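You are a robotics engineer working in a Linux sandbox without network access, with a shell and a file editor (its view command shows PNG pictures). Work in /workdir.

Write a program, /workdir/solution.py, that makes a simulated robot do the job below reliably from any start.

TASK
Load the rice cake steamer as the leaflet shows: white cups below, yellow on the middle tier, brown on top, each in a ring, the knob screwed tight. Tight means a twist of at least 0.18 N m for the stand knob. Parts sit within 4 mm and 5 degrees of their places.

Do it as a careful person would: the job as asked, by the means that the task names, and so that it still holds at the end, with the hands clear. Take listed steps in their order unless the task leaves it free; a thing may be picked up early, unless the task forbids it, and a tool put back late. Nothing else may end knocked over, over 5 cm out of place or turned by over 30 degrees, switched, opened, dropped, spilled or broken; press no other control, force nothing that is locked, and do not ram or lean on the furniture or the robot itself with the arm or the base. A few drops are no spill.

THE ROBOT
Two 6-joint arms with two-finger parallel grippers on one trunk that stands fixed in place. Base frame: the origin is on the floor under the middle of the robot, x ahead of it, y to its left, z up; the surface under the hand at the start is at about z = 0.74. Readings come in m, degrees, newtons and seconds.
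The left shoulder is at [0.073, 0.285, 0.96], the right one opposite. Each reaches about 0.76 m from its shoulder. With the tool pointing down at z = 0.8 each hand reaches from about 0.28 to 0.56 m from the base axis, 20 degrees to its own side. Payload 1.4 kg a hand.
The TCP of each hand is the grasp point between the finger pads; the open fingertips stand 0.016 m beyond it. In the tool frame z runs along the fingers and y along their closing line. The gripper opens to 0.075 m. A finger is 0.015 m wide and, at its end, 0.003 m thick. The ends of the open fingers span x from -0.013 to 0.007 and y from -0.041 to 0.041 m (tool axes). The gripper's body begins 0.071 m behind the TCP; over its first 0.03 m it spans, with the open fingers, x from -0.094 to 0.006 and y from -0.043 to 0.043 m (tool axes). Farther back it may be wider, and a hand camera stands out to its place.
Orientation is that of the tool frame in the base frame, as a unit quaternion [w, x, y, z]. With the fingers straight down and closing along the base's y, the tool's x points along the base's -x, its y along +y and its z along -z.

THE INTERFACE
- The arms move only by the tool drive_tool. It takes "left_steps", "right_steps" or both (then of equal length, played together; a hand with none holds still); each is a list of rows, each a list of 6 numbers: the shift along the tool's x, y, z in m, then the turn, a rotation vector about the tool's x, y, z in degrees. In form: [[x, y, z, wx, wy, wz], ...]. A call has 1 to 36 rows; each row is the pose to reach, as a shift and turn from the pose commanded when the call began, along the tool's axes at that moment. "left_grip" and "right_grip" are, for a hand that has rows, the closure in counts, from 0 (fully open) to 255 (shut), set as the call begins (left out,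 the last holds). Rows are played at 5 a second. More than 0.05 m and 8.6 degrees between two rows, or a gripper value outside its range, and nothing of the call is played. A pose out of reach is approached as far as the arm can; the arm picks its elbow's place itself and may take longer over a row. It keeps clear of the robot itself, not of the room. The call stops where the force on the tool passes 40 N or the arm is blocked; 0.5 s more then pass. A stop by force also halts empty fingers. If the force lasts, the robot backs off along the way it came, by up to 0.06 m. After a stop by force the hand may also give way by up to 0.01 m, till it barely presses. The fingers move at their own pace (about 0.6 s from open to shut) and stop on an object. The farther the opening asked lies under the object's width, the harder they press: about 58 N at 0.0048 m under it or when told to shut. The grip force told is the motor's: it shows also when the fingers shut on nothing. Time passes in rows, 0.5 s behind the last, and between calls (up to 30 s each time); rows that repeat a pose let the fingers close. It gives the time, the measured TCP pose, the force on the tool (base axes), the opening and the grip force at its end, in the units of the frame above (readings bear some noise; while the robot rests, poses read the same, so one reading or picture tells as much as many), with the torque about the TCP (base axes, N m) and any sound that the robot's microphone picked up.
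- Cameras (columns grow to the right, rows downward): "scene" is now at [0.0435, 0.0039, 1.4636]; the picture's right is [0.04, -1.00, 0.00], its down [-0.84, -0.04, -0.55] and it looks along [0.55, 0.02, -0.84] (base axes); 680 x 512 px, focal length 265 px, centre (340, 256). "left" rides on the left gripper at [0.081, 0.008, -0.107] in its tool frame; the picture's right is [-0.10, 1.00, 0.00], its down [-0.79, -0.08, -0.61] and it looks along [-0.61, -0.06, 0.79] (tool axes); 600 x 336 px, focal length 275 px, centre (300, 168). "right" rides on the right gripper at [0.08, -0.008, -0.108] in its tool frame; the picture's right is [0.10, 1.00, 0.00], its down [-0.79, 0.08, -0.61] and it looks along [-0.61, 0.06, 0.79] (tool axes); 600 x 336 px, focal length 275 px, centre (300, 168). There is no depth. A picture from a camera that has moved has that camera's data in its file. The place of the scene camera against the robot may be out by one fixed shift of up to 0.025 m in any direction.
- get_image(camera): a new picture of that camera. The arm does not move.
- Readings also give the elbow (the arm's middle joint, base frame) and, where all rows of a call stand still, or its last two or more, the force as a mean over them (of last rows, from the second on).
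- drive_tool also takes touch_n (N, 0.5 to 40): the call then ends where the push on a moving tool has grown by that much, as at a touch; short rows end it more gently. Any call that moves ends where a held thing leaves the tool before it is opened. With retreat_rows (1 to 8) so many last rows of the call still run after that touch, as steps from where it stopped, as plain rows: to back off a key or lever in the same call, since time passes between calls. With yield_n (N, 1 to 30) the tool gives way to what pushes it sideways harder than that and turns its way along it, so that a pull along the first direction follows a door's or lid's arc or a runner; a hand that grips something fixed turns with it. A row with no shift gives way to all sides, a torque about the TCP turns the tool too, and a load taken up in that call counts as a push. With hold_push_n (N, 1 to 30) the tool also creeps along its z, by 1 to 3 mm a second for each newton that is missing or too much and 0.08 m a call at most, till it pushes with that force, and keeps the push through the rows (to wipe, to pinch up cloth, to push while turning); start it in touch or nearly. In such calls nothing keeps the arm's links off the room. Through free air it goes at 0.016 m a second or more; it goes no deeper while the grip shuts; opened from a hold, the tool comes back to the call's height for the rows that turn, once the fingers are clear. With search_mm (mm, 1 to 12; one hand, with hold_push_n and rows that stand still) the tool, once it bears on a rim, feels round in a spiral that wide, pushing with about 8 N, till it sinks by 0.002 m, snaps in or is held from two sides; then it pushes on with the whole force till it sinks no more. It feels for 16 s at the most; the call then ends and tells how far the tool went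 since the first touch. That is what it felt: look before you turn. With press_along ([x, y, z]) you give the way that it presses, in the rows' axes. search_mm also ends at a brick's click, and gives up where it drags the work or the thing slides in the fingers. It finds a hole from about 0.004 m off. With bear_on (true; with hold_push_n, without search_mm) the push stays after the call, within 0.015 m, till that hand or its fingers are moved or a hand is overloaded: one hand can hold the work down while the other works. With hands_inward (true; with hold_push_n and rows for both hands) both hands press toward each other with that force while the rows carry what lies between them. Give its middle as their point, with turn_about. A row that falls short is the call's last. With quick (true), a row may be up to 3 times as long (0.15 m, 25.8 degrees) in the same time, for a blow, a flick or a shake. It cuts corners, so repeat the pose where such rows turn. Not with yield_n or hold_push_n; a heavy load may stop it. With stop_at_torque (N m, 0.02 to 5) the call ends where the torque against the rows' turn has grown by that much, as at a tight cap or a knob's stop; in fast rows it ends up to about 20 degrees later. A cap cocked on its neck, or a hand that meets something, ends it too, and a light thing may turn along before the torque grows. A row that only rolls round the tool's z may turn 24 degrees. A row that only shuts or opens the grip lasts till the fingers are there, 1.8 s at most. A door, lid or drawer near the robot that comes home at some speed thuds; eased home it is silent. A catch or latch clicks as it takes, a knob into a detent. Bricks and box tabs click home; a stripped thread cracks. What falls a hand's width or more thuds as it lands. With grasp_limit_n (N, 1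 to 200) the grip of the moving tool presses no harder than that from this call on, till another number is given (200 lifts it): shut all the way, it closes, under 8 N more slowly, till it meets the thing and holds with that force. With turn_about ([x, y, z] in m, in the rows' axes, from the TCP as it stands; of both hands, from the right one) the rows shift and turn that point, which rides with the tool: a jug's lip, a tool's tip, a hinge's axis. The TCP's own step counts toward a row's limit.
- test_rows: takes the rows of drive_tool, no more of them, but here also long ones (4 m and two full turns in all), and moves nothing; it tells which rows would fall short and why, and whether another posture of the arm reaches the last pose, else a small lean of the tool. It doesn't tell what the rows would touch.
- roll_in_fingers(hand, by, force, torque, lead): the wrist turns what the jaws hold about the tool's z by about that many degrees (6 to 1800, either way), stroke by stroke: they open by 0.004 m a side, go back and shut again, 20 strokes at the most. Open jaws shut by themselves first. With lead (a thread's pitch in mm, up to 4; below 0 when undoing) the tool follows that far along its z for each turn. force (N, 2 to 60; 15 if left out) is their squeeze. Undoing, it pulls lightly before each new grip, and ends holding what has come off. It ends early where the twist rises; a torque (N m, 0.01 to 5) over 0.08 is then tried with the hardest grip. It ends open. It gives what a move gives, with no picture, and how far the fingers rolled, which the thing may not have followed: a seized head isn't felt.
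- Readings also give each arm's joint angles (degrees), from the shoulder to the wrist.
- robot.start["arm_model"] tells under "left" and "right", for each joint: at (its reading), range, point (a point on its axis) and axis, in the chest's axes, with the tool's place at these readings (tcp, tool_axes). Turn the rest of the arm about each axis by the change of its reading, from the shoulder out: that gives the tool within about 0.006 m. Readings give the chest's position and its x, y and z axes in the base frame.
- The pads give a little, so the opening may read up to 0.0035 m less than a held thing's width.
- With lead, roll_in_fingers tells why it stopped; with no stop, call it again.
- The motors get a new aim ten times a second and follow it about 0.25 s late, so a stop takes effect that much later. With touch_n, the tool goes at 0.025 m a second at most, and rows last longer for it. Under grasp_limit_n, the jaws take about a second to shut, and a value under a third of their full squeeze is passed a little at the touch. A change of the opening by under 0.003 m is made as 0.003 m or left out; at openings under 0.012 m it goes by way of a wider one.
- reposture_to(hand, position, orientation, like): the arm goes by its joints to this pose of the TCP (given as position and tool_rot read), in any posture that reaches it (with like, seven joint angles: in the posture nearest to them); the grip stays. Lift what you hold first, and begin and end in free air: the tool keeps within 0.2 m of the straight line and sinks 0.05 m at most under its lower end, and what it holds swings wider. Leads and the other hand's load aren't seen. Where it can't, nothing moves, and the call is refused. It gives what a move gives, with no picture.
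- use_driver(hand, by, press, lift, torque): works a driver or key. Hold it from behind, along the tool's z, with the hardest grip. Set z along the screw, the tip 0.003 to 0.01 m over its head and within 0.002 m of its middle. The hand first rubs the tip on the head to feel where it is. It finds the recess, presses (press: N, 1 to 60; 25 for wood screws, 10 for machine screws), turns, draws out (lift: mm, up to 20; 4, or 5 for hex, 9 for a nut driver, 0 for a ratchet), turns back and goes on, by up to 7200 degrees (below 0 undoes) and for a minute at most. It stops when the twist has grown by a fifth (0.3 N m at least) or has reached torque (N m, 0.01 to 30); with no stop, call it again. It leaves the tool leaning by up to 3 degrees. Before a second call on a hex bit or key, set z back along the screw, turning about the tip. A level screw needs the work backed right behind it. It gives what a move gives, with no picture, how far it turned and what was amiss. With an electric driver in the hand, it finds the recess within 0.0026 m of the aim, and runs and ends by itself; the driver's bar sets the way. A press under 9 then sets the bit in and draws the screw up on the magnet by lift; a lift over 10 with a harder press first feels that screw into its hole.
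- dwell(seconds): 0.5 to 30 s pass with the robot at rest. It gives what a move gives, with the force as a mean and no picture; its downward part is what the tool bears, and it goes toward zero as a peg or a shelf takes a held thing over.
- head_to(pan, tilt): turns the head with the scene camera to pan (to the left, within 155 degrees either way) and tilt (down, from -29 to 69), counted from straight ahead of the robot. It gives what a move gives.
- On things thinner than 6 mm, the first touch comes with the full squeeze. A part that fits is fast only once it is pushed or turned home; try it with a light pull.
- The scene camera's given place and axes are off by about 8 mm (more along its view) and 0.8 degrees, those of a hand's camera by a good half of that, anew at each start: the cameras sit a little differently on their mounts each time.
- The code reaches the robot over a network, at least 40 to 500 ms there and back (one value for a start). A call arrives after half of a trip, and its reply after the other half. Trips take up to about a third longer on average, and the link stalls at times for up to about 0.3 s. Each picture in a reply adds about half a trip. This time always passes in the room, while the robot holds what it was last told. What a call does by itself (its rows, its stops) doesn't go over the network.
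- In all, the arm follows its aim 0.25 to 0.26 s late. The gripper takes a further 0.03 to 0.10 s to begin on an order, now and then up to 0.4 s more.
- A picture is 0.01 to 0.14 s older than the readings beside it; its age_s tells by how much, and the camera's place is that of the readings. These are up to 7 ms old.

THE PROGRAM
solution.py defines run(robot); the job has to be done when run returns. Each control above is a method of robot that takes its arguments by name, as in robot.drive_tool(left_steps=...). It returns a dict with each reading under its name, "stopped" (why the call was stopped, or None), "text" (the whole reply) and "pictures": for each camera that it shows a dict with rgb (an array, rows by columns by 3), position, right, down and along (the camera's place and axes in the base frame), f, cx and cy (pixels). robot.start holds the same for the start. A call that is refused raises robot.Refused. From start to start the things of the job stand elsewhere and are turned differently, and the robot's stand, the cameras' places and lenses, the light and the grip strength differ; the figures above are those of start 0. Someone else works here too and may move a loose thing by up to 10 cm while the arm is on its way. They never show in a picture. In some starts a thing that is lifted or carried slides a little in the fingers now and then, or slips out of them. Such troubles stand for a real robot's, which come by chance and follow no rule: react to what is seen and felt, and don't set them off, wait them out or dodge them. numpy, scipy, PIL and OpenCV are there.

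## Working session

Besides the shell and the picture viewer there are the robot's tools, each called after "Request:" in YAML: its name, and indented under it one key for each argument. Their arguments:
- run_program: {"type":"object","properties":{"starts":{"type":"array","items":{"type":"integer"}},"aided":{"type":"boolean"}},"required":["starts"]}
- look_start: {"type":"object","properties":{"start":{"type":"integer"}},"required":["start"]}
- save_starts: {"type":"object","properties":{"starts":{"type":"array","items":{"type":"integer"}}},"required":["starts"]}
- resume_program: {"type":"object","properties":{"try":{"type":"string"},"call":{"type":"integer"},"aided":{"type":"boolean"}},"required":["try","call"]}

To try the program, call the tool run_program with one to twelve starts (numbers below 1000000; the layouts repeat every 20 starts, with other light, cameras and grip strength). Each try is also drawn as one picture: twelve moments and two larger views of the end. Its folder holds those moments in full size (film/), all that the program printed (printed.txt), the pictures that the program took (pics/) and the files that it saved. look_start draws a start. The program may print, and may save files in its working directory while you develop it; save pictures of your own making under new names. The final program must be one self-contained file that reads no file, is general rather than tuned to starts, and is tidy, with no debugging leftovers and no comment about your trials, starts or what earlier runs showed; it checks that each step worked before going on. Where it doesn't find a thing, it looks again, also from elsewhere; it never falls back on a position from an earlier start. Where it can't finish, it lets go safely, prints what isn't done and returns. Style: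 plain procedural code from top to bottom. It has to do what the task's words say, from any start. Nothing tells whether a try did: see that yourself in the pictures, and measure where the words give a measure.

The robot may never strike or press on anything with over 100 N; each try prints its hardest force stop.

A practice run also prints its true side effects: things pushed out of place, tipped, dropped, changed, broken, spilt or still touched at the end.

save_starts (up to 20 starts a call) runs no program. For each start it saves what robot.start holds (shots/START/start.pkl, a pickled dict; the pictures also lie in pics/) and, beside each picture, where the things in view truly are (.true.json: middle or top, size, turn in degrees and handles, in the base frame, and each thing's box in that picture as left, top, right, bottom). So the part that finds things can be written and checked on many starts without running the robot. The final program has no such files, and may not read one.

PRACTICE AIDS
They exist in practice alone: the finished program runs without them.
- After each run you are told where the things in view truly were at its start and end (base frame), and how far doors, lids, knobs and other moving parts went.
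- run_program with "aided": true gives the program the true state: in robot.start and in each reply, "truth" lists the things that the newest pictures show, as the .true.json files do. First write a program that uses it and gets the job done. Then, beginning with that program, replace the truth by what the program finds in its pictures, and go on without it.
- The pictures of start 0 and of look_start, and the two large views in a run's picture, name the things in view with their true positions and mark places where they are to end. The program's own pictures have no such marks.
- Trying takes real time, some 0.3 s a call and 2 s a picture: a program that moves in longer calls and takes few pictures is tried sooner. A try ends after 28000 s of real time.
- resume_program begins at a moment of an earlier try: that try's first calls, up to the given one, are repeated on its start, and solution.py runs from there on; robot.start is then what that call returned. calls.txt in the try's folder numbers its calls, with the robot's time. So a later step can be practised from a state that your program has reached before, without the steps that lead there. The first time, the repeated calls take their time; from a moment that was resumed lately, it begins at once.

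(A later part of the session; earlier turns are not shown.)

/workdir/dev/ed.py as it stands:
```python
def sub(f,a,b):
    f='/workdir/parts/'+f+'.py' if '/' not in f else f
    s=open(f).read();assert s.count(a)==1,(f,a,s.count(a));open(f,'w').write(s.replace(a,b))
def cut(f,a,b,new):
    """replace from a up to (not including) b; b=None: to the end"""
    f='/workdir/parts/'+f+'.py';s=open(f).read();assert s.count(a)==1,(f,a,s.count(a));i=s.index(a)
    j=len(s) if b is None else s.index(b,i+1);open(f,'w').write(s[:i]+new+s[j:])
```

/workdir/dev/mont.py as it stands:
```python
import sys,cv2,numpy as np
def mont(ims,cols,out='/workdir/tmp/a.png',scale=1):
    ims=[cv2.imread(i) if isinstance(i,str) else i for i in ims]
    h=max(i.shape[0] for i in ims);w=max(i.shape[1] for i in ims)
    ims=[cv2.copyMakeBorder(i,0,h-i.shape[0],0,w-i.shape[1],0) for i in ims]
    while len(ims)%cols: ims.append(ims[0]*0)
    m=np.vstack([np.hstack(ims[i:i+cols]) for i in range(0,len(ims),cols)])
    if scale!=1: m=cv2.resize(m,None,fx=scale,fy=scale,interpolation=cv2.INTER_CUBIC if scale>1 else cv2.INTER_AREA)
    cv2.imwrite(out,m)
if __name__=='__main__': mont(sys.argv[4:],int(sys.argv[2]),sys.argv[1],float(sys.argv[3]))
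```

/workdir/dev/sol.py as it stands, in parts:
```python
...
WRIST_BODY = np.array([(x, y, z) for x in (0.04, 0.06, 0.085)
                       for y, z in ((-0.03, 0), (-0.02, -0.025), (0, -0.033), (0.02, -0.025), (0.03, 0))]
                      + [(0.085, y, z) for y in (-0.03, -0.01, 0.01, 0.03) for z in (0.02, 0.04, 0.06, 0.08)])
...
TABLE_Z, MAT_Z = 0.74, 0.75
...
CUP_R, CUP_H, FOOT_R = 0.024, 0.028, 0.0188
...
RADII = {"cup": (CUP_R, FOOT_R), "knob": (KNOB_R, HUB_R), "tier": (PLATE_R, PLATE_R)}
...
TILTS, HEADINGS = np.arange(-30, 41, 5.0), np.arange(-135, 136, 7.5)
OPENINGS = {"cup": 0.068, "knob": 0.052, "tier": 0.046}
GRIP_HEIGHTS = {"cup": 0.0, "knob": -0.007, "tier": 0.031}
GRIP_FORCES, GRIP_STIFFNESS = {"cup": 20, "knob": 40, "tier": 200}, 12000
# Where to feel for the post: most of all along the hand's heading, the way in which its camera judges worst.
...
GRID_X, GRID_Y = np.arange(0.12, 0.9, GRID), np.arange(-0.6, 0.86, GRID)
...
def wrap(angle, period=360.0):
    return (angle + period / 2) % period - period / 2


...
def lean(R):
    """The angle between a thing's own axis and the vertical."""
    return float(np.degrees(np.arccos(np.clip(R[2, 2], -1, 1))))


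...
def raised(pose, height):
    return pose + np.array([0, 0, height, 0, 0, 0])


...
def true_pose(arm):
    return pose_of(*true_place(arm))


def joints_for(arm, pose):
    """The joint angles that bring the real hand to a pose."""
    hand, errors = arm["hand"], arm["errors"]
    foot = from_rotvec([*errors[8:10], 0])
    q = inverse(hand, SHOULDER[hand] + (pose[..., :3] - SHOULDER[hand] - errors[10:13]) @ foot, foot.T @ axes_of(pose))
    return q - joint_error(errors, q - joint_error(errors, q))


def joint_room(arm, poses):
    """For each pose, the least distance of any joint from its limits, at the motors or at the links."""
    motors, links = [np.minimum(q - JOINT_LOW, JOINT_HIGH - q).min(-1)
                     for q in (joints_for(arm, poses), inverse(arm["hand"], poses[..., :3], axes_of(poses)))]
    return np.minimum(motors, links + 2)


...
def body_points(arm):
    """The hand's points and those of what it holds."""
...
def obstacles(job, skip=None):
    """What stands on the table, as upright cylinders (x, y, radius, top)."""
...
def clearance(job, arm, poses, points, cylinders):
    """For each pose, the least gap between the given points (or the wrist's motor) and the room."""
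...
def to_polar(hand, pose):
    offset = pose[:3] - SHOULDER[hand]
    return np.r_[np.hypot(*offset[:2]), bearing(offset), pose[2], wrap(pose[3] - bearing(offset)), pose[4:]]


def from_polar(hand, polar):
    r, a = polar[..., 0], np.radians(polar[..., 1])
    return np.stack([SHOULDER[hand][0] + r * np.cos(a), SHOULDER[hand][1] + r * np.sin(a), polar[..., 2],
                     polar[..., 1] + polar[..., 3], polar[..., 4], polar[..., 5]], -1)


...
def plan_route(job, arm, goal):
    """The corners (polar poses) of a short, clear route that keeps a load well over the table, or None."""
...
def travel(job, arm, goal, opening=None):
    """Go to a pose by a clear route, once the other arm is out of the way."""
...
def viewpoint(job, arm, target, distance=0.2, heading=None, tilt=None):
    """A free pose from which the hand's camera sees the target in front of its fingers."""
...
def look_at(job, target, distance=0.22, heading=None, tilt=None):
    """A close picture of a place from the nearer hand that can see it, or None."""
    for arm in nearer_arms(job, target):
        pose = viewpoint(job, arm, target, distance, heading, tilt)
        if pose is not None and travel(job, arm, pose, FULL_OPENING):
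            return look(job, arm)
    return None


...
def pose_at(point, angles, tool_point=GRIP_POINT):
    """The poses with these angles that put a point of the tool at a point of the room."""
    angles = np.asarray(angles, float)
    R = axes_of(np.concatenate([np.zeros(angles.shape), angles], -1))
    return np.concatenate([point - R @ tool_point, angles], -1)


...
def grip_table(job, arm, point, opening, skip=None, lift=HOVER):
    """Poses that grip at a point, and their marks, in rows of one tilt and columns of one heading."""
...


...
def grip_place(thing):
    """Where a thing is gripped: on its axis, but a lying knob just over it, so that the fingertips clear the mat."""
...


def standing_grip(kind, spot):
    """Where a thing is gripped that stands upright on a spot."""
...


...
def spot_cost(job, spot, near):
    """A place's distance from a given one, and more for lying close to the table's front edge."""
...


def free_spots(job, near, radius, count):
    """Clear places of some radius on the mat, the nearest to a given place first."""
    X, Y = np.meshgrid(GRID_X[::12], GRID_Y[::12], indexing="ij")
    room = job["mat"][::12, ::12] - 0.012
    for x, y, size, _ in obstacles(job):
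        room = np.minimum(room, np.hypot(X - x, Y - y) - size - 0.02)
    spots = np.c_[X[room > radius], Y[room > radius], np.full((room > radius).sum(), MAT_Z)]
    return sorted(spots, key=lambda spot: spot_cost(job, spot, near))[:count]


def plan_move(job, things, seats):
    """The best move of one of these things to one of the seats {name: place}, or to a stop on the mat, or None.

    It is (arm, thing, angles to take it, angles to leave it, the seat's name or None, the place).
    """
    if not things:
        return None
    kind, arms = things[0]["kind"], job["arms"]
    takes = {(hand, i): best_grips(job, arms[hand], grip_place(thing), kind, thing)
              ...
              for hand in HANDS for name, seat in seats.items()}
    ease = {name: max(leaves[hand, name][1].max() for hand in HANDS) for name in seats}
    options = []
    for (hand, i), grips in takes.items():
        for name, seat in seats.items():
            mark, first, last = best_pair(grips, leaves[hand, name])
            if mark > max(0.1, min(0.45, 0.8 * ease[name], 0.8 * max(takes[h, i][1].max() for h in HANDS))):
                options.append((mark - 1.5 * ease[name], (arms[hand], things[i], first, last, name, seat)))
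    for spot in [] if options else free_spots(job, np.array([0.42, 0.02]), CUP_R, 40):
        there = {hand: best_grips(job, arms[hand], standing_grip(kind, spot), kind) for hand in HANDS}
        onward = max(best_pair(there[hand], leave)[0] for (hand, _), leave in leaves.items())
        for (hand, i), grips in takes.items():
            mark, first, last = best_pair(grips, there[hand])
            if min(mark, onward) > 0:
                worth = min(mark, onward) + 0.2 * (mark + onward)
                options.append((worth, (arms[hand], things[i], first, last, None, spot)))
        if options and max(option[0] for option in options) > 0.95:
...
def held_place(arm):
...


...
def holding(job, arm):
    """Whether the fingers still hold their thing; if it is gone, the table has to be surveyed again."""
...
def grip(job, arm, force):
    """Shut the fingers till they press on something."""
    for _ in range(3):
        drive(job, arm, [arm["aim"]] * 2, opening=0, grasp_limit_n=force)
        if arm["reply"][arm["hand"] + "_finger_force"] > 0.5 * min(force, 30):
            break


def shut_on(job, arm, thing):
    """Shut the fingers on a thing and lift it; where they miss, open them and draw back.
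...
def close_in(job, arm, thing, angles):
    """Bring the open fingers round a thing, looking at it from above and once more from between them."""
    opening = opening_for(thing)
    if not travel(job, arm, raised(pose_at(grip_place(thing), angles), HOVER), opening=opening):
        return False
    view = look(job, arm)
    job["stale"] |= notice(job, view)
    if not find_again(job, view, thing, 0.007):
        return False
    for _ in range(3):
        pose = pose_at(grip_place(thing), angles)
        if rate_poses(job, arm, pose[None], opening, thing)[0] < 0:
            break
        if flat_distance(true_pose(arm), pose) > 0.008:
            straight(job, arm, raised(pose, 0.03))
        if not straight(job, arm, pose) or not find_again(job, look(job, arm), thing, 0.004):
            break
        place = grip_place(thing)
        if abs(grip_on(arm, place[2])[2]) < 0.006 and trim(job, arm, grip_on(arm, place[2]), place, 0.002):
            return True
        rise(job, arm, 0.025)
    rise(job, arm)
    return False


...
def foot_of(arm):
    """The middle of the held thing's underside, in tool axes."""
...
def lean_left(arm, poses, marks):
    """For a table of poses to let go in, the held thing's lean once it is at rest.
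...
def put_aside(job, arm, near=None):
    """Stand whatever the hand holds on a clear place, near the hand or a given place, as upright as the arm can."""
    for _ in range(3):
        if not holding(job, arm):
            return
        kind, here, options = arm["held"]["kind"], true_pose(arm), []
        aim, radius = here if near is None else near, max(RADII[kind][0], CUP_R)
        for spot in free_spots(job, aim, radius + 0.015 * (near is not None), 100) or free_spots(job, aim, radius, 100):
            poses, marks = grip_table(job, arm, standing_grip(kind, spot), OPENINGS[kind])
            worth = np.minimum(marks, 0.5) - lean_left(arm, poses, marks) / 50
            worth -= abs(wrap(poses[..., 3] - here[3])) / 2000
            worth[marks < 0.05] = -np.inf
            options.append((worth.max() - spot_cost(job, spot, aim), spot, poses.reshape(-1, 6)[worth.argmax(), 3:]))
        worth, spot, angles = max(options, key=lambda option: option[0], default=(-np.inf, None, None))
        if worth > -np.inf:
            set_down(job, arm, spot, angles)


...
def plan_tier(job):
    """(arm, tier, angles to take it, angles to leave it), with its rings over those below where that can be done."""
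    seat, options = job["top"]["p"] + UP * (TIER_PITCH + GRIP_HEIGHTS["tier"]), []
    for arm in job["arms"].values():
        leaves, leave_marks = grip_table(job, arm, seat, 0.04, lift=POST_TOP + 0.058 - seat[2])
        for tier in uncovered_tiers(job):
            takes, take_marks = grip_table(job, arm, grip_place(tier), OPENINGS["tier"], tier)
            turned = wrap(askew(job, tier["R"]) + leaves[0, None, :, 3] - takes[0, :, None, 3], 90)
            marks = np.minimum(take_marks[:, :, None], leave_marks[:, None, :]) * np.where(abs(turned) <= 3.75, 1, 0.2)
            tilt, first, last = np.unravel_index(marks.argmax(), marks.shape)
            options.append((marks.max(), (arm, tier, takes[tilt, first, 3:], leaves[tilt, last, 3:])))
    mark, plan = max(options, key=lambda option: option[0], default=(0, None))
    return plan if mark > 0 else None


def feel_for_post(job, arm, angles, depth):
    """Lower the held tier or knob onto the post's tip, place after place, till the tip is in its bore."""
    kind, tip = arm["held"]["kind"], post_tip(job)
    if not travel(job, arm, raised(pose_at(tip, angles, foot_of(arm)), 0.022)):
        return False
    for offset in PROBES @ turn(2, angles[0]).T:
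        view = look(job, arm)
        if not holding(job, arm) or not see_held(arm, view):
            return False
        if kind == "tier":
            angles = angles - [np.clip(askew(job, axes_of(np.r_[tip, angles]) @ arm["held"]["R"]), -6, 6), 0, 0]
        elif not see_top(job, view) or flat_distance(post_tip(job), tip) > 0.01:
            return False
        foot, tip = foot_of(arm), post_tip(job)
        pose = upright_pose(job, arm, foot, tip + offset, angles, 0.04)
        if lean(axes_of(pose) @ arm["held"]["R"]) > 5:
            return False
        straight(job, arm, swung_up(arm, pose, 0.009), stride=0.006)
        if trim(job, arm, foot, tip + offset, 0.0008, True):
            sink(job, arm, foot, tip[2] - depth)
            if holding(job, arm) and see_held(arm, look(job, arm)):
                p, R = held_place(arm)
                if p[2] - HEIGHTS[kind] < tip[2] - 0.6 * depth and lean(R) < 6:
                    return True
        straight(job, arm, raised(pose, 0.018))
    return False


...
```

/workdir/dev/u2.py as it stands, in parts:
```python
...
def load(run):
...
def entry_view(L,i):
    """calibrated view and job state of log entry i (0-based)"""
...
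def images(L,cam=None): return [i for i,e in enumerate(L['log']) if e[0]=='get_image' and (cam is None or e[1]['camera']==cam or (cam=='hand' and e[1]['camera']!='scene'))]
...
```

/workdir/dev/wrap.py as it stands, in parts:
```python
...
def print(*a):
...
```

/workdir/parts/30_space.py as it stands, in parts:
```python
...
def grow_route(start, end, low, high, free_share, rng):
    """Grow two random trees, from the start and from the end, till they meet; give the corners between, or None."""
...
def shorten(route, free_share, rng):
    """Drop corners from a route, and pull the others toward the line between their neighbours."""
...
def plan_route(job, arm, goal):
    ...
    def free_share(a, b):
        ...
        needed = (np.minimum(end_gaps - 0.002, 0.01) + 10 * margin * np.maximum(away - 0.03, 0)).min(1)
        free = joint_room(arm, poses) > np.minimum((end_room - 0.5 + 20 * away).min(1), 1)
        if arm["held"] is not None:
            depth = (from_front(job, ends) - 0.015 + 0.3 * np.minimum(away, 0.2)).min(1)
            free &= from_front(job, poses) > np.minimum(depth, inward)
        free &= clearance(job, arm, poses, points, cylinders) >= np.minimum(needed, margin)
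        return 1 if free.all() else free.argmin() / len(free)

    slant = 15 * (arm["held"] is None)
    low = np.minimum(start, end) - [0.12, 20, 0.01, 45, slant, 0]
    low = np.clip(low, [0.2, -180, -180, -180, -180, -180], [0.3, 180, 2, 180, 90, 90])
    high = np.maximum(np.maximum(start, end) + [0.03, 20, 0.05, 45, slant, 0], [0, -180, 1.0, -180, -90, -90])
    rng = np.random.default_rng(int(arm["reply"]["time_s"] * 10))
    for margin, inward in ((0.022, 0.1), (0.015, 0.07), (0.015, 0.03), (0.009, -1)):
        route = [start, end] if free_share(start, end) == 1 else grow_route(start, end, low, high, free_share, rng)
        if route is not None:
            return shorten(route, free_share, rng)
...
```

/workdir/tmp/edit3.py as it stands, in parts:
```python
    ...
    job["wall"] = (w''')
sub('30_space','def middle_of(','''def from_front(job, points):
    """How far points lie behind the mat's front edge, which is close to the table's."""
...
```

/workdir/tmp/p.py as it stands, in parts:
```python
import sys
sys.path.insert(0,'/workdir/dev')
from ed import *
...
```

```bash
cd /workdir; grep -v 'trim True\|sink\|see_top True\|check_ring True\|see_again  True\|stops so far' runs/045_start151/debug.txt | tail -60; cat dev/spy2.py; cat dev/wrap.py
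```

```text
  [213] crosswise_grip left -> [20.  0.  0.] -0.160 (0.1s)
  [213] crosswise_grip right -> [19. 40.  0.] -0.183 (0.0s)
  [226] see_again held True 18.00 [ 0.3 -0.6  0. ] lean 16.9
  [229] notice fresh [(None, array([0.258, 0.205]))] missing ['tier'] (2.7s)
  [234] drive_tool None ['heard: thud']
  [354] survey False n=10 missing ['tier'] (34.8s)
 STEP fill_rings t=720 call 354
  [359] fill_rings True (0.2s)
  [359] plan_tier left [0.415 0.281 0.753] take [-93. -25.] leave [ 68. -25.] (0.1s)
  [363] straight True off [4.3 1.3 8.5] room 42.2 (0.0s)
  [366] straight True off [ 2.8 -0.4  5.5] room 37.3 (0.0s)
  [367] straight True off [4.8 1.4 9. ] room 42.4 (0.0s)
  [371] straight True off [3.1 2.6 7.2] room 42.2 (0.0s)
  [374] straight True off [ 2.2 -1.8  5.3] room 37.1 (0.0s)
  [375] straight True off [3.8 1.2 7.3] room 27.8 (0.0s)
  [375] take FAILED (0.7s)
  [379] notice fresh [(None, array([0.257, 0.205]))] missing ['tier'] (2.4s)
  [480] survey False n=10 missing ['tier'] (29.9s)
  [480] plan_tier left [0.416 0.286 0.752] take [ 50. -25.] leave [-142.  -25.] (0.1s)
  [484] straight True off [ 0.6 -4.  10.7] room 17.1 (0.0s)
  [487] straight True off [-1.6 -0.1  6. ] room 12.1 (0.0s)
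  [488] straight True off [ 0.  -2.   9.1] room 17.1 (0.0s)
  [491] straight True off [-1.4 -0.3  6.9] room 11.8 (0.0s)
  [492] straight True off [-1.6 -2.9  9.7] room 16.8 (0.0s)
  [495] straight True off [-1.5  0.4  6.8] room 11.8 (0.0s)
  [496] straight True off [-2.2 -0.7  6.6] room 2.8 (0.0s)
  [496] take FAILED (0.8s)
  [499] notice fresh [(None, array([0.257, 0.205]))] missing ['tier'] (2.5s)
  [580] drive_tool None ['right hand out of reach, approached as far as the arm can: row 27 (row 27: the arm would meet the other arm; short by 0.028 m and 2.0 degrees)']
  [580] travel FAILED [ 0.0374  0.2586  0.909  50.5377 40.      0.    ] (0.0s)
  [596] survey False n=10 missing ['tier'] (32.0s)
  [596] plan_tier left [0.415 0.283 0.753] take [ 87. -25.] leave [ 68. -25.] (0.1s)
  [600] straight True off [ 3.5 -3.2  8.5] room 42.0 (0.0s)
  [603] straight True off [2.8 0.1 6.5] room 36.6 (0.0s)
  [604] straight True off [ 3.3 -2.1 10.1] room 42.0 (0.0s)
  [608] straight True off [ 2.  -2.   6.2] room 41.9 (0.0s)
  [611] straight True off [3.9 0.1 5.6] room 36.9 (0.0s)
  [612] straight True off [1.8 0.7 6.1] room 27.5 (0.0s)
  [612] take FAILED (0.8s)
  [615] notice fresh [(None, array([0.258, 0.205]))] missing ['tier'] (3.3s)
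n.py", line 1390, in look_at
    if pose is not None and travel(job, arm, pose, FULL_OPENING):
                            ~~~~~~^^^^^^^^^^^^^^^^^^^^^^^^^^^^^^
  File "solution.py", line 2291, in g
    t=_tm.process_time();r=f(*a,**k);s=show(a,k,r)
                           ~^^^^^^^^
  File "solution.py", line 868, in travel
    return follow(job, arm, joints_for(arm, from_polar(arm["hand"], polar)), opening)
  File "solution.py", line 2385, in follow
    return _fo(job,arm,path,opening,**o)
  File "solution.py", line 840, in follow
    done = drive(job, arm, aims + aims[-1:] * 2, opening, **options)
  File "solution.py", line 774, in drive
    take_readings(job, reply)
    ~~~~~~~~~~~~~^^^^^^^^^^^^
  File "solution.py", line 2363, in take_readings
    if reply['time_s']>_CAP: raise SystemError('time cap')
                             ^^^^^^^^^^^^^^^^^^^^^^^^^^^^^
SystemError: time cap

def _mm(x): return (np.asarray(x)*1000).round(1)
_spy('survey',lambda a,k,r:'%s n=%d missing %s'%(r,len(a[0]['things']),missing(a[0])))
_spy('plan_move',lambda a,k,r:'%s'%(r and '%s %s %s take %s leave %s ring %s'%(r[0]['hand'],r[1].get('colour') or 'knob',r[1]['p'].round(3),r[2][:2].round(),r[3][:2].round(),r[4])))
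_spy('plan_tier',lambda a,k,r:'%s'%(r and '%s %s take %s leave %s'%(r[0]['hand'],r[1]['p'].round(3),r[2][:2].round(),r[3][:2].round())))
for _n in ('plan_stroke','tighten','screw_down','knob_is_home','find_stand','feel_for_post','slide_down','fill_rings','calibrate'): _spy(_n,lambda a,k,r:'%s'%(r,))
def _wrapn(name,before,show):
    f=globals()[name]
    def g(*a,**k):
        b=before(*a,**k);r=f(*a,**k);s=show(b,a,r)
        if s is not None: print('  [%d] %s %s'%(len(_LOG),name,s))
        return r
    globals()[name]=g
_wrapn('trim',lambda job,arm,p,t,tol,s=False:(len(_LOG),landing(arm,p,arm['q'],t[2] if s else None)-t,point_slopes(arm,p,arm['q'])[0][2]-t[2]),
       lambda b,a,r:'%s n=%d from %s z %.1f to %s'%(r,len(_LOG)-b[0],_mm(b[1][:2]),1000*b[2],_mm(landing(a[1],a[2],a[1]['q'],a[3][2] if len(a)>5 else None)-a[3])[:2]))
_wrapn('sink',lambda job,arm,p,z,*a:(len(_LOG),landing(arm,p,arm['q'],z)),lambda b,a,r:'n=%d off %s'%(len(_LOG)-b[0],_mm(r-b[1])))
_wrapn('see_top',lambda job,*a:dict(job['top']),lambda b,a,r:'%s %s %.1f'%(r,_mm(a[0]['top']['p']-b['p']),bearing((b['R'].T@a[0]['top']['R'])[:,0])))
_FIT=[]
_spy('fit_outline',lambda a,k,r:_FIT.append(r))
_spy('find_plate',lambda a,k,r:_FIT.append(dict(r,mark=r['holes']) if r else dict(p=a[1],R=np.eye(3),mark=0)))
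_wrapn('see_again',lambda v,t,*s,**k:t['p'].copy(),lambda b,a,r:'%s %s %.2f %s lean %.1f'%('held' if len(a)>3 else '',r,_FIT[-1]['mark'],_mm(_FIT[-1]['p']-b),lean(_FIT[-1]['R'])))
_spy('straight',lambda a,k,r:None if r and np.linalg.norm(true_pose(a[1])[:3]-a[2][:3])<0.006 else '%s off %s room %.1f'%(r,_mm(true_pose(a[1])[:3]-a[2][:3]),joint_room(a[1],true_pose(a[1]))))
_spy('check_ring',lambda a,k,r:'%s %.2f %s lean %.1f'%(r,_FIT[-1]['mark'],_mm(_FIT[-1]['p']-ring_place(a[0],a[2])-UP*CUP_H),lean(_FIT[-1]['R'])))
for _n in ('take','put_in_ring'): _spy(_n,lambda a,k,r:None if r else 'FAILED')
_spy('notice',lambda a,k,r:'fresh %s missing %s'%([(t.get('colour'),t['p'].round(3)[:2]) for t in a[0]['things'][-1:]],missing(a[0])) if r else None)
for _n in ('find_fallen_cup','find_fallen_knob'): _spy(_n,lambda a,k,r:r and '%.2f %s dir %.0f lean %.0f'%(r['mark'],middle_of(r).round(3),bearing(r['R'][:,2]),lean(r['R'])))
_spy('crosswise_grip',lambda a,k,r:'%s -> %s %.3f'%(a[1]['hand'],r[0].round(),r[1]))
_spy('righting_grip',lambda a,k,r:None if lean(a[2]['R'])<5 else '%s %s lean %.0f -> %s %.2f'%(a[1]['hand'],a[2]['p'].round(3),lean(a[2]['R']),r[0].round(),r[1]))
best_hand.__defaults__=(righting_grip,)
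_wrapn('set_down',lambda job,arm,spot,ang:lean(axes_of(np.r_[0,0,0,ang])@arm['held']['R']),lambda b,a,r:'%s %s lean %.0f'%(a[2].round(3),a[3].round(),b))
_spy('hemmed_in',lambda a,k,r:r and '%s %s %s'%(r[0]['hand'],r[1]['p'].round(3),r[2].round()))

# ======================= development wrapper =======================
import pickle as _pk, time as _tm, types as _ty, traceback as _tb
_LOG=[]
_print=print
_DBG=open('debug.txt','w')
def print(*a):
    _print(*a,file=_DBG,flush=True)
    if not str(a[0]).startswith(' '): _print(*a)
_main=run
def _spy(name,show):
    f=globals()[name]
    def g(*a,**k):
        t=_tm.process_time();r=f(*a,**k);s=show(a,k,r)
        if s is not None: print('  [%d] %s %s (%.1fs)'%(len(_LOG),name,s,_tm.process_time()-t))
        return r
    globals()[name]=g
def _state(job):
    d={k:v for k,v in job.items() if k not in('robot','mat')}
    d['arms']={h:{k:v for k,v in a.items() if k!='reply'} for h,a in job['arms'].items()}
    return _pk.dumps(d)
_JOB=[]
_nj=new_job
def new_job(robot):
    _JOB.append(_nj(robot));return _JOB[-1]
def _proxy(robot):
    P=_ty.SimpleNamespace(start=robot.start,Refused=robot.Refused)
    def mk(n):
        def f(**k):
            r=getattr(robot,n)(**k)
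            _LOG.append((n,k,r,_state(_JOB[-1]) if _JOB and n=='get_image' else None))
            if n!='get_image':
                x=[l for l in r['text'].split('\n') if not l.startswith(('left_','right_','time_s','chest','head pan')) and 'joints allow' not in l]
                if x or r['stopped']: print('  [%d] %s'%(len(_LOG),n),r['stopped'],x)
            return r
        return f
    for n in ('drive_tool','get_image','reposture_to','head_to','dwell','test_rows','roll_in_fingers'): setattr(P,n,mk(n))
    return P
np.set_printoptions(precision=4,suppress=True,linewidth=170)
def run(robot):
    try: (globals().get('dev_main') or _main)(_proxy(robot))
    except Exception: print(_tb.format_exc()[-900:])
    finally: _pk.dump(dict(start=robot.start,log=_LOG,end=_state(_JOB[-1]) if _JOB else None,mat=_JOB[-1].get('mat') if _JOB else None),open('log.pkl','wb'))
def _save(job,name='state.pkl'):
    d={k:v for k,v in job.items() if k!='robot'}
    d['arms']={h:dict(a,reply={k:v for k,v in a['reply'].items() if k!='pictures'}) for h,a in job['arms'].items()}
    _pk.dump(d,open('state_%d.pkl'%len(_LOG),'wb'));print('saved at call',len(_LOG))
def _restore(robot,path):
    job=_pk.load(open(path,'rb'));job['robot']=robot;_JOB.append(job);return job
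```

```bash
cd /workdir; ./build.sh >/dev/null; cd dev; cat > t88.py <<'E'
from u2 import *
import sol,time
L=load('045_start152')
for i in images(L):
    if 50<i<70:
        v,job=entry_view(L,i);arm=job['arms']['left'];print(i,arm['held'] is not None,true_pose(arm).round(3))
v,job=entry_view(L,57);arm=job['arms']['left'];arm['reply']={'time_s':10.0};job['clutter']=[]
goal=np.array([0.4651,0.2518,0.9659,-119.4566,-25,0])
print(to_polar('left',true_pose(arm)),to_polar('left',goal), job['top']['p'])
print('room',joint_room(arm,goal),joints_for(arm,goal),arm['q'])
full=sol.WRIST_BODY.copy()
for name,W in (('new',full),('old',full[:15])):
    sol.WRIST_BODY=W
    t=time.time();r=plan_route(job,arm,goal);print(name,None if r is None else np.array(r).round(2),time.time()-t)
    print(clearance(job,arm,goal[None],body_points(arm),obstacles(job)))
a,b=to_polar('left',true_pose(arm)),to_polar('left',goal)
P=from_polar('left',np.linspace(a,b,15))
print(np.c_[P,joint_room(arm,P),clearance(job,arm,P,body_points(arm),obstacles(job))].round(3))
print(joints_for(arm,P).round(0))
E
python3 t88.py; cat ../parts/10_kin.py
```

```text
54 True [  0.394   0.2     0.979  80.545 -24.805  -1.27 ]
57 True [  0.395   0.305   0.977  99.135 -24.647  -0.91 ]
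60 True [  0.389   0.2     0.976  80.422 -24.49   -1.305]
63 True [  0.395   0.304   0.977  98.625 -24.375  -1.56 ]
66 True [  0.292   0.169   0.979  68.925 -24.95   -1.144]
68 True [ 0.092  0.512  0.991 79.96   0.584  0.146]
[  0.335    0.9071   0.9772  98.2275 -24.6468  -0.91  ] [   0.408    -6.7853    0.9659 -112.6713  -25.        0.    ] [0.4657 0.2535 0.771 ]
room 13.951987364753577 [-22.4621  27.9653  81.0181  72.048   27.1789 -99.3393] [ 17.3437  18.8787  91.5855  77.3975 -21.8645  79.7185]
new None 5.667060375213623
[0.022]
old None 5.642044305801392
[0.022]
[[   0.395    0.305    0.977   99.135  -24.647   -0.91     8.603    0.035]
 [   0.4      0.302    0.976   83.521  -24.672   -0.845   -1.075    0.033]
 [   0.405    0.299    0.976   67.907  -24.697   -0.78   -11.233    0.032]
 [   0.411    0.295    0.975   52.294  -24.722   -0.715  -22.44     0.031]
 [   0.416    0.292    0.974   36.68   -24.748   -0.65   -40.21     0.031]
 [   0.421    0.288    0.973   21.066  -24.773   -0.585  -41.195    0.029]
 [   0.426    0.285    0.972    5.453  -24.798   -0.52   -41.598    0.029]
 [   0.431    0.281    0.972  -10.161  -24.823   -0.455  -41.406    0.028]
 [   0.436    0.277    0.971  -25.775  -24.849   -0.39   -40.591    0.027]
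 [   0.441    0.273    0.97   -41.388  -24.874   -0.325  -39.104    0.026]
 [   0.446    0.269    0.969  -57.002  -24.899   -0.26   -36.88     0.025]
 [   0.451    0.265    0.968  -72.616  -24.924   -0.195  -27.37     0.024]
 [   0.456    0.261    0.968  -88.229  -24.95    -0.13   -10.875    0.024]
 [   0.46     0.256    0.967 -103.843  -24.975   -0.065    1.976    0.023]
 [   0.465    0.252    0.966 -119.457  -25.       0.      13.952    0.022]]
[[ 17.  19.  92.  77. -22.  80.]
 [ 15.  28.  79.  87. -20.  65.]
 [ 13.  38.  64.  97. -18.  51.]
 [ 10.  48.  46. 108. -14.  38.]
 [  6.  65.  15. 126. -10.  27.]
 [  2.  66.  15. 127.  -6.  15.]
 [ -1.  67.  15. 128.  -1.   5.]
 [ -5.  67.  15. 127.   4.  -6.]
 [ -9.  67.  15. 127.   9. -17.]
 [-13.  67.  15. 125.  14. -28.]
 [-16.  66.  15. 123.  18. -40.]
 [-19.  59.  27. 113.  22. -53.]
 [-21.  46.  52.  97.  25. -67.]
 [-22.  36.  68.  84.  27. -83.]
 [-22.  28.  81.  72.  27. -99.]]
# ---------------------------------------------------------------- geometry

def turn(axis, angle):
    """Rotations about the x, y or z axis (0, 1, 2)."""
    c, s = np.cos(np.radians(angle)), np.sin(np.radians(angle))
    R = np.zeros(np.shape(angle) + (3, 3))
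    i, j = (axis + 1) % 3, (axis + 2) % 3
    R[..., axis, axis] = 1
    R[..., i, i] = R[..., j, j] = c
    R[..., j, i], R[..., i, j] = s, -s
    return R


def from_rotvec(w):
    return cv2.Rodrigues(np.radians(np.asarray(w, float)))[0]


def to_rotvec(R):
    return Rotation.from_matrix(R).as_rotvec(degrees=True)


def wrap(angle, period=360.0):
    return (angle + period / 2) % period - period / 2


def bearing(v):
    return np.degrees(np.arctan2(v[..., 1], v[..., 0]))


def lean(R):
    """The angle between a thing's own axis and the vertical."""
    return float(np.degrees(np.arccos(np.clip(R[2, 2], -1, 1))))


def flat_distance(a, b):
    return float(np.hypot(a[0] - b[0], a[1] - b[1]))


def axes_of(pose):
    return turn(2, pose[..., 3]) @ turn(1, -pose[..., 4]) @ turn(0, pose[..., 5]) @ DOWN


def pose_of(p, R):
    M = R @ DOWN
    angles = np.stack([np.arctan2(M[..., 1, 0], M[..., 0, 0]), np.arcsin(np.clip(M[..., 2, 0], -1, 1)),
                       np.arctan2(M[..., 2, 1], M[..., 2, 2])], -1)
    return np.concatenate([np.broadcast_to(p, angles.shape), np.degrees(angles)], -1)


def raised(pose, height):
    return pose + np.array([0, 0, height, 0, 0, 0])


def forward(hand, q):
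    """The TCP's place and axes at the joint angles q."""
    slew, upper = turn(2, q[..., 0]), turn(1, q[..., 1])
    fore, link = turn(1, q[..., 1] + q[..., 2] - 90), turn(1, q[..., 1] + q[..., 2] + q[..., 3] - 180)
    wrist = np.array([0.02, 0, 0]) + upper @ (UP * UPPER_ARM) + fore @ FOREARM - link @ (UP * WRIST_LINK)
    R = slew @ link @ turn(0, q[..., 4]) @ turn(2, q[..., 5]) @ DOWN
    return SHOULDER[hand] + (slew @ wrist[..., None])[..., 0] + R @ WRIST_TO_TCP, R


def inverse(hand, p, R):
    """The joint angles for a place and axes; out of reach, the elbow comes out straight."""
    wrist = p - R @ WRIST_TO_TCP - SHOULDER[hand]
    slew = bearing(wrist)
    M = turn(2, -slew) @ R @ DOWN
    pitch = np.arctan2(M[..., 0, 2], M[..., 2, 2])
    r = np.hypot(wrist[..., 0], wrist[..., 1]) - 0.02 + WRIST_LINK * np.sin(pitch)
    z = wrist[..., 2] + WRIST_LINK * np.cos(pitch)
    fore = np.linalg.norm(FOREARM)
    bend = np.arccos(np.clip((r * r + z * z - UPPER_ARM ** 2 - fore ** 2) / (2 * UPPER_ARM * fore), -1, 1))
    shoulder = np.arctan2(r, z) - np.arctan2(fore * np.sin(bend), UPPER_ARM + fore * np.cos(bend))
    elbow = bend + np.arctan2(FOREARM[2], FOREARM[0])
    return np.degrees(np.stack([np.radians(slew), shoulder, elbow, pitch + np.pi - shoulder - elbow,
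                                -np.arcsin(np.clip(M[..., 1, 2], -1, 1)),
                                np.arctan2(M[..., 1, 0], M[..., 1, 1])], -1))


def joint_error(errors, q):
    """How far the links stand from what the motors read: fixed offsets and sag under gravity."""
    sag = np.zeros(np.shape(q))
    sag[..., 1] = errors[6] * (np.sin(np.radians(q[..., 1])) - 0.3)
    sag[..., 3] = errors[7] * np.sin(np.radians(q[..., 1] + q[..., 2] + q[..., 3]))
    return errors[:6] + sag


def real_forward(hand, errors, q):
    """As forward, with the joints' errors and the tilt and shift of the arm's foot."""
    p, R = forward(hand, q + joint_error(errors, q))
    foot = from_rotvec([*errors[8:10], 0])
    return SHOULDER[hand] + errors[10:13] + (p - SHOULDER[hand]) @ foot.T, foot @ R


def true_place(arm, q=None):
    return real_forward(arm["hand"], arm["errors"], arm["q"] if q is None else q)


def true_pose(arm):
    return pose_of(*true_place(arm))


def joints_for(arm, pose):
    """The joint angles that bring the real hand to a pose."""
    hand, errors = arm["hand"], arm["errors"]
    foot = from_rotvec([*errors[8:10], 0])
    q = inverse(hand, SHOULDER[hand] + (pose[..., :3] - SHOULDER[hand] - errors[10:13]) @ foot, foot.T @ axes_of(pose))
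    return q - joint_error(errors, q - joint_error(errors, q))


def joint_room(arm, poses):
    """For each pose, the least distance of any joint from its limits, at the motors or at the links."""
    motors, links = [np.minimum(q - JOINT_LOW, JOINT_HIGH - q).min(-1)
                     for q in (joints_for(arm, poses), inverse(arm["hand"], poses[..., :3], axes_of(poses)))]
    return np.minimum(motors, links + 2)
```

```bash
cd /workdir; cp -r parts tmp/parts_ctx12_start; cat > tmp/e1.py <<'E'
import sys; sys.path.insert(0,'/workdir/dev')
from ed import *
cut('60_plan','def free_spots','def plan_move','''def free_spots(job, near, radius, gap, count):
    """Places on the mat for a thing of some radius, with a gap all round, the nearest to a given place first."""
    step = 12 if gap > 0.01 else 6
    X, Y = np.meshgrid(GRID_X[::step], GRID_Y[::step], indexing="ij")
    free = (job["mat"][::step, ::step] > min(radius, 0.04) + gap - 0.008) & (X + radius < job["back"][::step])
    for x, y, size, _ in obstacles(job):
        free &= np.hypot(X - x, Y - y) > size + radius + gap
    spots = np.c_[X[free], Y[free], np.full(free.sum(), MAT_Z)]
    return sorted(spots, key=lambda spot: spot_cost(job, spot, near))[:count]


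''')
sub('60_plan','free_spots(job, np.array([0.42, 0.02]), CUP_R, 40)','free_spots(job, np.array([0.42, 0.02]), CUP_R, 0.02, 40)')
sub('70_cups','''    for _ in range(3):
        if not holding(job, arm):
            return
        kind, here''','''    for gap in [0.035] * (near is not None) + [0.02, 0.02, 0.008, 0.008]:
        if not holding(job, arm):
            return
        kind, here''')
sub('70_cups','''        aim, radius = here if near is None else near, max(RADII[kind][0], CUP_R)
        for spot in free_spots(job, aim, radius + 0.015 * (near is not None), 100) or free_spots(job, aim, radius, 100):
''','''        aim = here if near is None else near
        for spot in free_spots(job, aim, max(RADII[kind][0], CUP_R), gap, 100):
''')
E
cat dev/ed.py; python3 tmp/e1.py; ./build.sh; grep -n "free_spots\|put_aside(" parts/*.py; sed -n '/^def viewpoint/,/^def /p' parts/50_calib.py
```

```text
def sub(f,a,b):
    f='/workdir/parts/'+f+'.py' if '/' not in f else f
    s=open(f).read();assert s.count(a)==1,(f,a,s.count(a));open(f,'w').write(s.replace(a,b))
def cut(f,a,b,new):
    """replace from a up to (not including) b; b=None: to the end"""
    f='/workdir/parts/'+f+'.py';s=open(f).read();assert s.count(a)==1,(f,a,s.count(a));i=s.index(a)
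    j=len(s) if b is None else s.index(b,i+1);open(f,'w').write(s[:i]+new+s[j:])
parts/60_plan.py:98:def free_spots(job, near, radius, gap, count):
parts/60_plan.py:128:    for spot in [] if options else free_spots(job, np.array([0.42, 0.02]), CUP_R, 0.02, 40):
parts/70_cups.py:210:def put_aside(job, arm, near=None):
parts/70_cups.py:217:        for spot in free_spots(job, aim, max(RADII[kind][0], CUP_R), gap, 100):
parts/70_cups.py:238:        put_aside(job, arm, WORKPLACE[arm["hand"]] if to_workplace else None)
parts/70_cups.py:286:                put_aside(job, arm)
parts/70_cups.py:383:        put_aside(job, arm)
parts/75_tiers.py:71:    put_aside(job, arm)
parts/90_run.py:31:        put_aside(job, arm)
def viewpoint(job, arm, target, distance=0.2, heading=None, tilt=None):
    """A free pose from which the hand's camera sees the target in front of its fingers."""
    hand = arm["hand"]
    toward = bearing(target - SHOULDER[hand])
    grid = np.stack(np.meshgrid(toward + np.arange(-105, 106, 15.0), np.arange(-20, 46, 10.0), [0.0],
                                distance * np.array([1, 1.2, 1.45, 1.75, 2.1])), -1).reshape(-1, 4)
    R = axes_of(np.c_[np.zeros((len(grid), 3)), grid[:, :3]])
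    sight = np.array([-0.4, 0, 0.917])
    poses = np.c_[target - (R @ sight) * grid[:, 3:] - R @ arm["mount"][0], grid[:, :3]]
    cost = grid[:, 3] / distance * 60 + abs(grid[:, 1] - (5 if tilt is None else tilt))
    wanted, weight = (true_pose(arm)[3], 0.1) if heading is None else (toward + heading, 0.6)
    cost += weight * abs(wrap(grid[:, 0] - wanted))
    cost += 1.5 * np.maximum(60 - joints_for(arm, poses)[:, 2], 0)
    fit = (joint_room(arm, poses) > 5) & (np.hypot(*(poses[:, :2] - SHOULDER[hand][:2]).T) > 0.2)
    poses, cost = poses[fit], cost[fit]
    if len(poses):
        fit = clearance(job, arm, poses, body_points(arm), obstacles(job)) > job["doubt"]
        poses, cost = poses[fit], cost[fit]
    return poses[cost.argmin()] if len(poses) else None


def sighting(view, found, **labels):
```

```bash
cd /workdir/dev; cat > t89.py <<'E'
from u2 import *
import sol,time
def options(job,arm,gap,near=None):
    kind, here, out = arm["held"]["kind"], true_pose(arm), []
    aim = here if near is None else near
    for spot in free_spots(job, aim, max(RADII[kind][0], CUP_R), gap, 100):
        poses, marks = grip_table(job, arm, standing_grip(kind, spot), OPENINGS[kind])
        worth = np.minimum(marks, 0.5) - lean_left(arm, poses, marks) / 50
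        worth -= abs(wrap(poses[..., 3] - here[3])) / 2000
        worth[marks < 0.05] = -np.inf
        out.append((worth.max() - spot_cost(job, spot, aim), spot, poses.reshape(-1, 6)[worth.argmax(), 3:]))
    ok=[o for o in out if o[0]>-np.inf]
    b=max(ok,key=lambda o:o[0],default=None)
    return len(out),len(ok),b and (round(b[0],2),b[1][:2].round(3),b[2][:2].round())
for run in sys.argv[1:]:
  for d in sorted(glob.glob(f'/workdir/runs/{run}*')):
    L=load(d.split('/')[-1]);seen=set()
    for i in images(L,'hand'):
        st=pickle.loads(L['log'][i][3])
        h=[a for a in st['arms'].values() if a['held'] is not None and a['held']['kind']=='tier']
        key=(st['level'],h and round(lean(held_place(h[0])[1])/10))if h else None
        if h and key not in seen and st['level']==0:
            seen.add(key)
            v,job=entry_view(L,i);arm=job['arms'][h[0]['hand']]
            print(d[-12:],i,key,[options(job,arm,g) for g in (0.02,0.008)])
E
python3 t89.py 043 045 2>&1 | tail -50
```

```text
043_start140 198 (0, 0) [(14, 14, (np.float64(0.24), array([0.384, 0.168]), array([-37.,  35.]))), (100, 97, (np.float64(0.29), array([0.396, 0.144]), array([-32.,  35.])))]
043_start141 206 (0, 0) [(7, 7, (np.float64(0.29), array([0.528, 0.384]), array([-102.,  -30.]))), (93, 86, (np.float64(0.3), array([0.528, 0.372]), array([-104.,  -30.])))]
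043_start142 183 (0, 0) [(10, 10, (np.float64(0.16), array([0.264, 0.36 ]), array([-104.,  -25.]))), (89, 86, (np.float64(0.18), array([0.264, 0.336]), array([-102.,  -25.])))]
043_start143 259 (0, 1) [(9, 9, (np.float64(0.05), array([0.408, 0.36 ]), array([ 85., -30.]))), (91, 87, (np.float64(0.09), array([ 0.372, -0.06 ]), array([-169.,  -30.])))]
043_start143 268 (0, 0) [(9, 9, (np.float64(0.15), array([0.408, 0.36 ]), array([ 85., -30.]))), (91, 87, (np.float64(0.19), array([0.408, 0.324]), array([ 86., -30.])))]
043_start144 159 (0, 0) [(13, 13, (np.float64(0.3), array([0.408, 0.24 ]), array([-130.,  -25.]))), (94, 93, (np.float64(0.32), array([0.408, 0.228]), array([-132.,  -25.])))]
043_start145 229 (0, 0) [(7, 7, (np.float64(0.3), array([0.48 , 0.336]), array([ 80., -25.]))), (100, 100, (np.float64(0.31), array([0.54, 0.3 ]), array([ 83., -25.])))]
043_start146 186 (0, 0) [(13, 13, (np.float64(0.31), array([0.432, 0.336]), array([-9., 35.]))), (100, 100, (np.float64(0.32), array([0.42, 0.3 ]), array([-15.,  35.])))]
043_start147 242 (0, 0) [(9, 9, (np.float64(0.3), array([0.48 , 0.336]), array([ 72., -25.]))), (81, 81, (np.float64(0.32), array([0.504, 0.312]), array([ 77., -25.])))]
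043_start148 192 (0, 0) [(12, 12, (np.float64(0.3), array([0.432, 0.24 ]), array([ 73., -25.]))), (100, 96, (np.float64(0.31), array([0.504, 0.204]), array([ 70., -25.])))]
043_start149 163 (0, 0) [(13, 13, (np.float64(0.25), array([0.24 , 0.192]), array([ 67., -25.]))), (100, 99, (np.float64(0.28), array([0.252, 0.192]), array([ 68., -25.])))]
043_start150 252 (0, 0) [(9, 9, (np.float64(0.29), array([0.528, 0.24 ]), array([ 83., -25.]))), (92, 86, (np.float64(0.3), array([0.42 , 0.228]), array([ 79., -25.])))]
043_start151 257 (0, 0) [(7, 7, (np.float64(0.11), array([0.264, 0.408]), array([-100.,  -25.]))), (82, 82, (np.float64(0.15), array([ 0.24, -0.06]), array([ -3., -25.])))]
045_start141 56 (0, 0) [(7, 7, (np.float64(0.29), array([0.552, 0.384]), array([-103.,  -30.]))), (87, 87, (np.float64(0.32), array([0.492, 0.36 ]), array([-112.,  -30.])))]
045_start151 225 (0, 2) [(6, 6, (np.float64(0.26), array([0.264, 0.408]), array([-77., -15.]))), (61, 61, (np.float64(0.29), array([0.276, 0.384]), array([-76., -15.])))]
045_start151 231 (0, 1) [(0, 0, None), (0, 0, None)]
045_start151 235 (0, 0) [(0, 0, None), (0, 0, None)]
045_start151 284 (0, 3) [(0, 0, None), (0, 0, None)]
045_start151 314 (0, 4) [(0, 0, None), (0, 0, None)]
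045_start151 336 (0, 5) [(0, 0, None), (0, 0, None)]
045_start152 54 (0, 0) [(17, 17, (np.float64(0.2), array([0.336, 0.432]), array([ 78., -25.]))), (100, 100, (np.float64(0.24), array([0.348, 0.42 ]), array([ 83., -25.])))]
045_start152 71 (0, 3) [(0, 0, None), (0, 0, None)]
045_start152 76 (0, 5) [(0, 0, None), (0, 0, None)]
045_start152 81 (0, 2) [(0, 0, None), (0, 0, None)]
045_start152 102 (0, 4) [(0, 0, None), (0, 0, None)]
045_start152 111 (0, 1) [(0, 0, None), (0, 0, None)]
045_start152 143 (0, 6) [(0, 0, None), (0, 0, None)]
045_start153 194 (0, 2) [(11, 11, (np.float64(0.43), array([0.432, 0.288]), array([-99., -20.]))), (88, 88, (np.float64(0.45), array([0.396, 0.276]), array([-94., -20.])))]
045_start153 224 (0, 0) [(4, 4, (np.float64(0.09), array([0.336, 0.456]), array([-91., -25.]))), (81, 81, (np.float64(0.23), array([0.276, 0.   ]), array([-114.,  -25.])))]
045_start154 242 (0, 2) [(24, 24, (np.float64(0.43), array([0.456, 0.336]), array([80., 20.]))), (100, 100, (np.float64(0.46), array([0.432, 0.312]), array([84., 20.])))]
045_start154 266 (0, 0) [(12, 12, (np.float64(0.1), array([0.36 , 0.504]), array([-86., -25.]))), (96, 96, (np.float64(0.25), array([0.324, 0.048]), array([-126.,  -25.])))]
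045_start155 58 (0, 0) [(5, 5, (np.float64(0.29), array([0.576, 0.24 ]), array([ 91., -30.]))), (88, 88, (np.float64(0.32), array([0.552, 0.228]), array([ 82., -30.])))]
045_start156 56 (0, 0) [(10, 10, (np.float64(0.3), array([0.6  , 0.264]), array([-116.,  -25.]))), (100, 100, (np.float64(0.31), array([0.468, 0.264]), array([-125.,  -25.])))]
045_start157 57 (0, 0) [(9, 9, (np.float64(0.29), array([0.552, 0.288]), array([ 89., -25.]))), (80, 80, (np.float64(0.31), array([0.54 , 0.276]), array([ 87., -25.])))]
```

```bash
cd /workdir; cat > tmp/e2.py <<'E'
import sys; sys.path.insert(0,'/workdir/dev')
from ed import *
cut('30_space','    slant = 15 * (arm["held"] is None)',None,'''    low = np.clip(np.minimum(start, end) - [0.12, 20, 0.01, 45, 0, 0], [0.2, *[-180] * 5], [0.3, 180, 2, 180, 90, 90])
    high = np.maximum(np.maximum(start, end) + [0.03, 20, 0.05, 45, 0, 0], [0, -180, 1.0, -180, -90, -90])
    rng = np.random.default_rng(int(arm["reply"]["time_s"] * 10))
    for margin, inward, tip in ((0.022, 0.1, 0), (0.015, 0.07, 0), (0.015, 0.03, 0), (0.009, -1, 0), (0.012, 0, 1)):
        slant = np.eye(6)[4] * (15 if arm["held"] is None else tip * CARRY_SLANTS[arm["held"]["kind"]])
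        route = [start, end]
        if free_share(start, end) < 1:
            route = grow_route(start, end, low - slant, high + slant, free_share, rng)
        if route is not None:
            return shorten(route, free_share, rng)
    return None


''')
sub('00_head','''GRIP_FORCES, GRIP''','''CARRY_SLANTS = {"cup": 10, "knob": 30, "tier": 30}
GRIP_FORCES, GRIP''')
sub('75_tiers','''            tilt, first, last = np.unravel''','''            marks *= 1 - np.maximum(abs(HEADINGS[:, None] - HEADINGS) - 90, 0) / 300
            tilt, first, last = np.unravel''')
sub('55_find','''        pose = viewpoint(job, arm, target, distance, heading, tilt)
''','''        pose = viewpoint(job, arm, target, distance, heading, tilt) if arm["held"] is None else None
''')
sub('55_find','"""A close picture of a place from the nearer hand that can see it, or None."""','"""A close picture of a place from the nearer empty hand that can see it, or None."""')
sub('70_cups','''    pose = pose_at(grip_place(thing), angles)
    if close_in(job, arm, thing, angles) and shut_on(job, arm, thing):
''','''    pose = pose_at(grip_place(thing), angles)
    put_aside(job, arm)
    if arm["held"] is None and close_in(job, arm, thing, angles) and shut_on(job, arm, thing):
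''')
sub('75_tiers','''    if not travel(job, arm, raised(pose_at(tip, angles, foot_of(arm)), 0.022)):
        return False
''','''    if not travel(job, arm, raised(pose_at(tip, angles, foot_of(arm)), 0.022)):
        job["failures"].append((arm["hand"], pose_at(standing_grip(kind, tip), angles)))
        return False
''')
E
python3 tmp/e2.py; tail -5 parts/30_space.py | cat -A | tail -4; ./build.sh; python3 tmp/chk.py; cd dev; python3 t88.py | head -20; grep -n "FULL_OPENING" ../parts/*.py
```

```text
            return shorten(route, free_share, rng)$
    return None$
$
$
unused run
reset_aim unused local None
lines 2283 max 120
54 True [  0.394   0.2     0.979  80.545 -24.805  -1.27 ]
57 True [  0.395   0.305   0.977  99.135 -24.647  -0.91 ]
60 True [  0.389   0.2     0.976  80.422 -24.49   -1.305]
63 True [  0.395   0.304   0.977  98.625 -24.375  -1.56 ]
66 True [  0.292   0.169   0.979  68.925 -24.95   -1.144]
68 True [ 0.092  0.512  0.991 79.96   0.584  0.146]
[  0.335    0.9071   0.9772  98.2275 -24.6468  -0.91  ] [   0.408    -6.7853    0.9659 -112.6713  -25.        0.    ] [0.4657 0.2535 0.771 ]
room 13.951987364753577 [-22.4621  27.9653  81.0181  72.048   27.1789 -99.3393] [ 17.3437  18.8787  91.5855  77.3975 -21.8645  79.7185]
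new [[   0.33    0.91    0.98   98.23  -24.65   -0.91]
 [   0.3    -7.42    0.97   73.1    -9.83   -0.52]
 [   0.26  -10.24    0.96   -6.33   -4.26   -0.29]
 [   0.3    -8.88    0.96  -70.04  -11.5    -0.13]
 [   0.41   -6.79    0.97 -112.67  -25.      0.  ]] 4.867549419403076
[0.022]
old [[   0.33    0.91    0.98   98.23  -24.65   -0.91]
 [   0.3    -7.42    0.97   73.1    -9.83   -0.52]
 [   0.26  -10.24    0.96   -6.33   -4.26   -0.29]
 [   0.3    -8.88    0.96  -70.04  -11.5    -0.13]
 [   0.41   -6.79    0.97 -112.67  -25.      0.  ]] 4.888225793838501
[0.022]
../parts/00_head.py:25:STRAIGHT_ELBOW, FULL_OPENING = 13.8, 0.075
../parts/40_move.py:20:            "mount": mount, "lag": JOINT_LAG.copy(), "nudge": 0.75 * JOINT_LAG, "opening": FULL_OPENING,
../parts/40_move.py:35:        options[hand + "_grip"] = int(np.clip(round(255 * (1 - opening / FULL_OPENING)), 0, 255))
../parts/55_find.py:250:        if pose is not None and travel(job, arm, pose, FULL_OPENING):
```

```bash
cd /workdir; cat > tmp/e3.py <<'E'
import sys; sys.path.insert(0,'/workdir/dev')
from ed import *
sub('75_tiers','''        job["failures"].append((arm["hand"], pose_at(standing_grip(kind, tip), angles)))
''','')
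E
python3 tmp/e3.py; sed -n '/^def plan_route/,$p' parts/30_space.py; ./build.sh dev/spy1.py dev/spy2.py dev/cap.py dev/e19.py; python3 tmp/chk.py
```

```text
def plan_route(job, arm, goal):
    """The corners (polar poses) of a short, clear route that keeps a load well over the table, or None."""
    hand, points, cylinders = arm["hand"], body_points(arm), obstacles(job)
    start, end = to_polar(hand, true_pose(arm)), to_polar(hand, goal)
    ends = from_polar(hand, np.array([start, end]))
    end_gaps, end_room = clearance(job, arm, ends, points, cylinders), joint_room(arm, ends)

    def free_share(a, b):
        poses = from_polar(hand, np.linspace(a, b, int(np.linalg.norm((b - a) * POLAR_SCALE) / 0.01) + 2)[1:])
        away = np.linalg.norm(poses[:, None, :3] - ends[:, :3], axis=2)
        away += 0.001 * abs(wrap(poses[:, None, 3] - ends[:, 3]))
        needed = (np.minimum(end_gaps - 0.002, 0.01) + 10 * margin * np.maximum(away - 0.03, 0)).min(1)
        free = joint_room(arm, poses) > np.minimum((end_room - 0.5 + 20 * away).min(1), 1)
        if arm["held"] is not None:
            depth = (from_front(job, ends) - 0.015 + 0.3 * np.minimum(away, 0.2)).min(1)
            free &= from_front(job, poses) > np.minimum(depth, inward)
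        free &= clearance(job, arm, poses, points, cylinders) >= np.minimum(needed, margin)
        return 1 if free.all() else free.argmin() / len(free)

    low = np.clip(np.minimum(start, end) - [0.12, 20, 0.01, 45, 0, 0], [0.2, *[-180] * 5], [0.3, 180, 2, 180, 90, 90])
    high = np.maximum(np.maximum(start, end) + [0.03, 20, 0.05, 45, 0, 0], [0, -180, 1.0, -180, -90, -90])
    rng = np.random.default_rng(int(arm["reply"]["time_s"] * 10))
    for margin, inward, tip in ((0.022, 0.1, 0), (0.015, 0.07, 0), (0.015, 0.03, 0), (0.009, -1, 0), (0.012, 0, 1)):
        slant = np.eye(6)[4] * (15 if arm["held"] is None else tip * CARRY_SLANTS[arm["held"]["kind"]])
        route = [start, end]
        if free_share(start, end) < 1:
            route = grow_route(start, end, low - slant, high + slant, free_share, rng)
        if route is not None:
            return shorten(route, free_share, rng)
    return None


unused run
reset_aim unused local None
lines 2282 max 120
```

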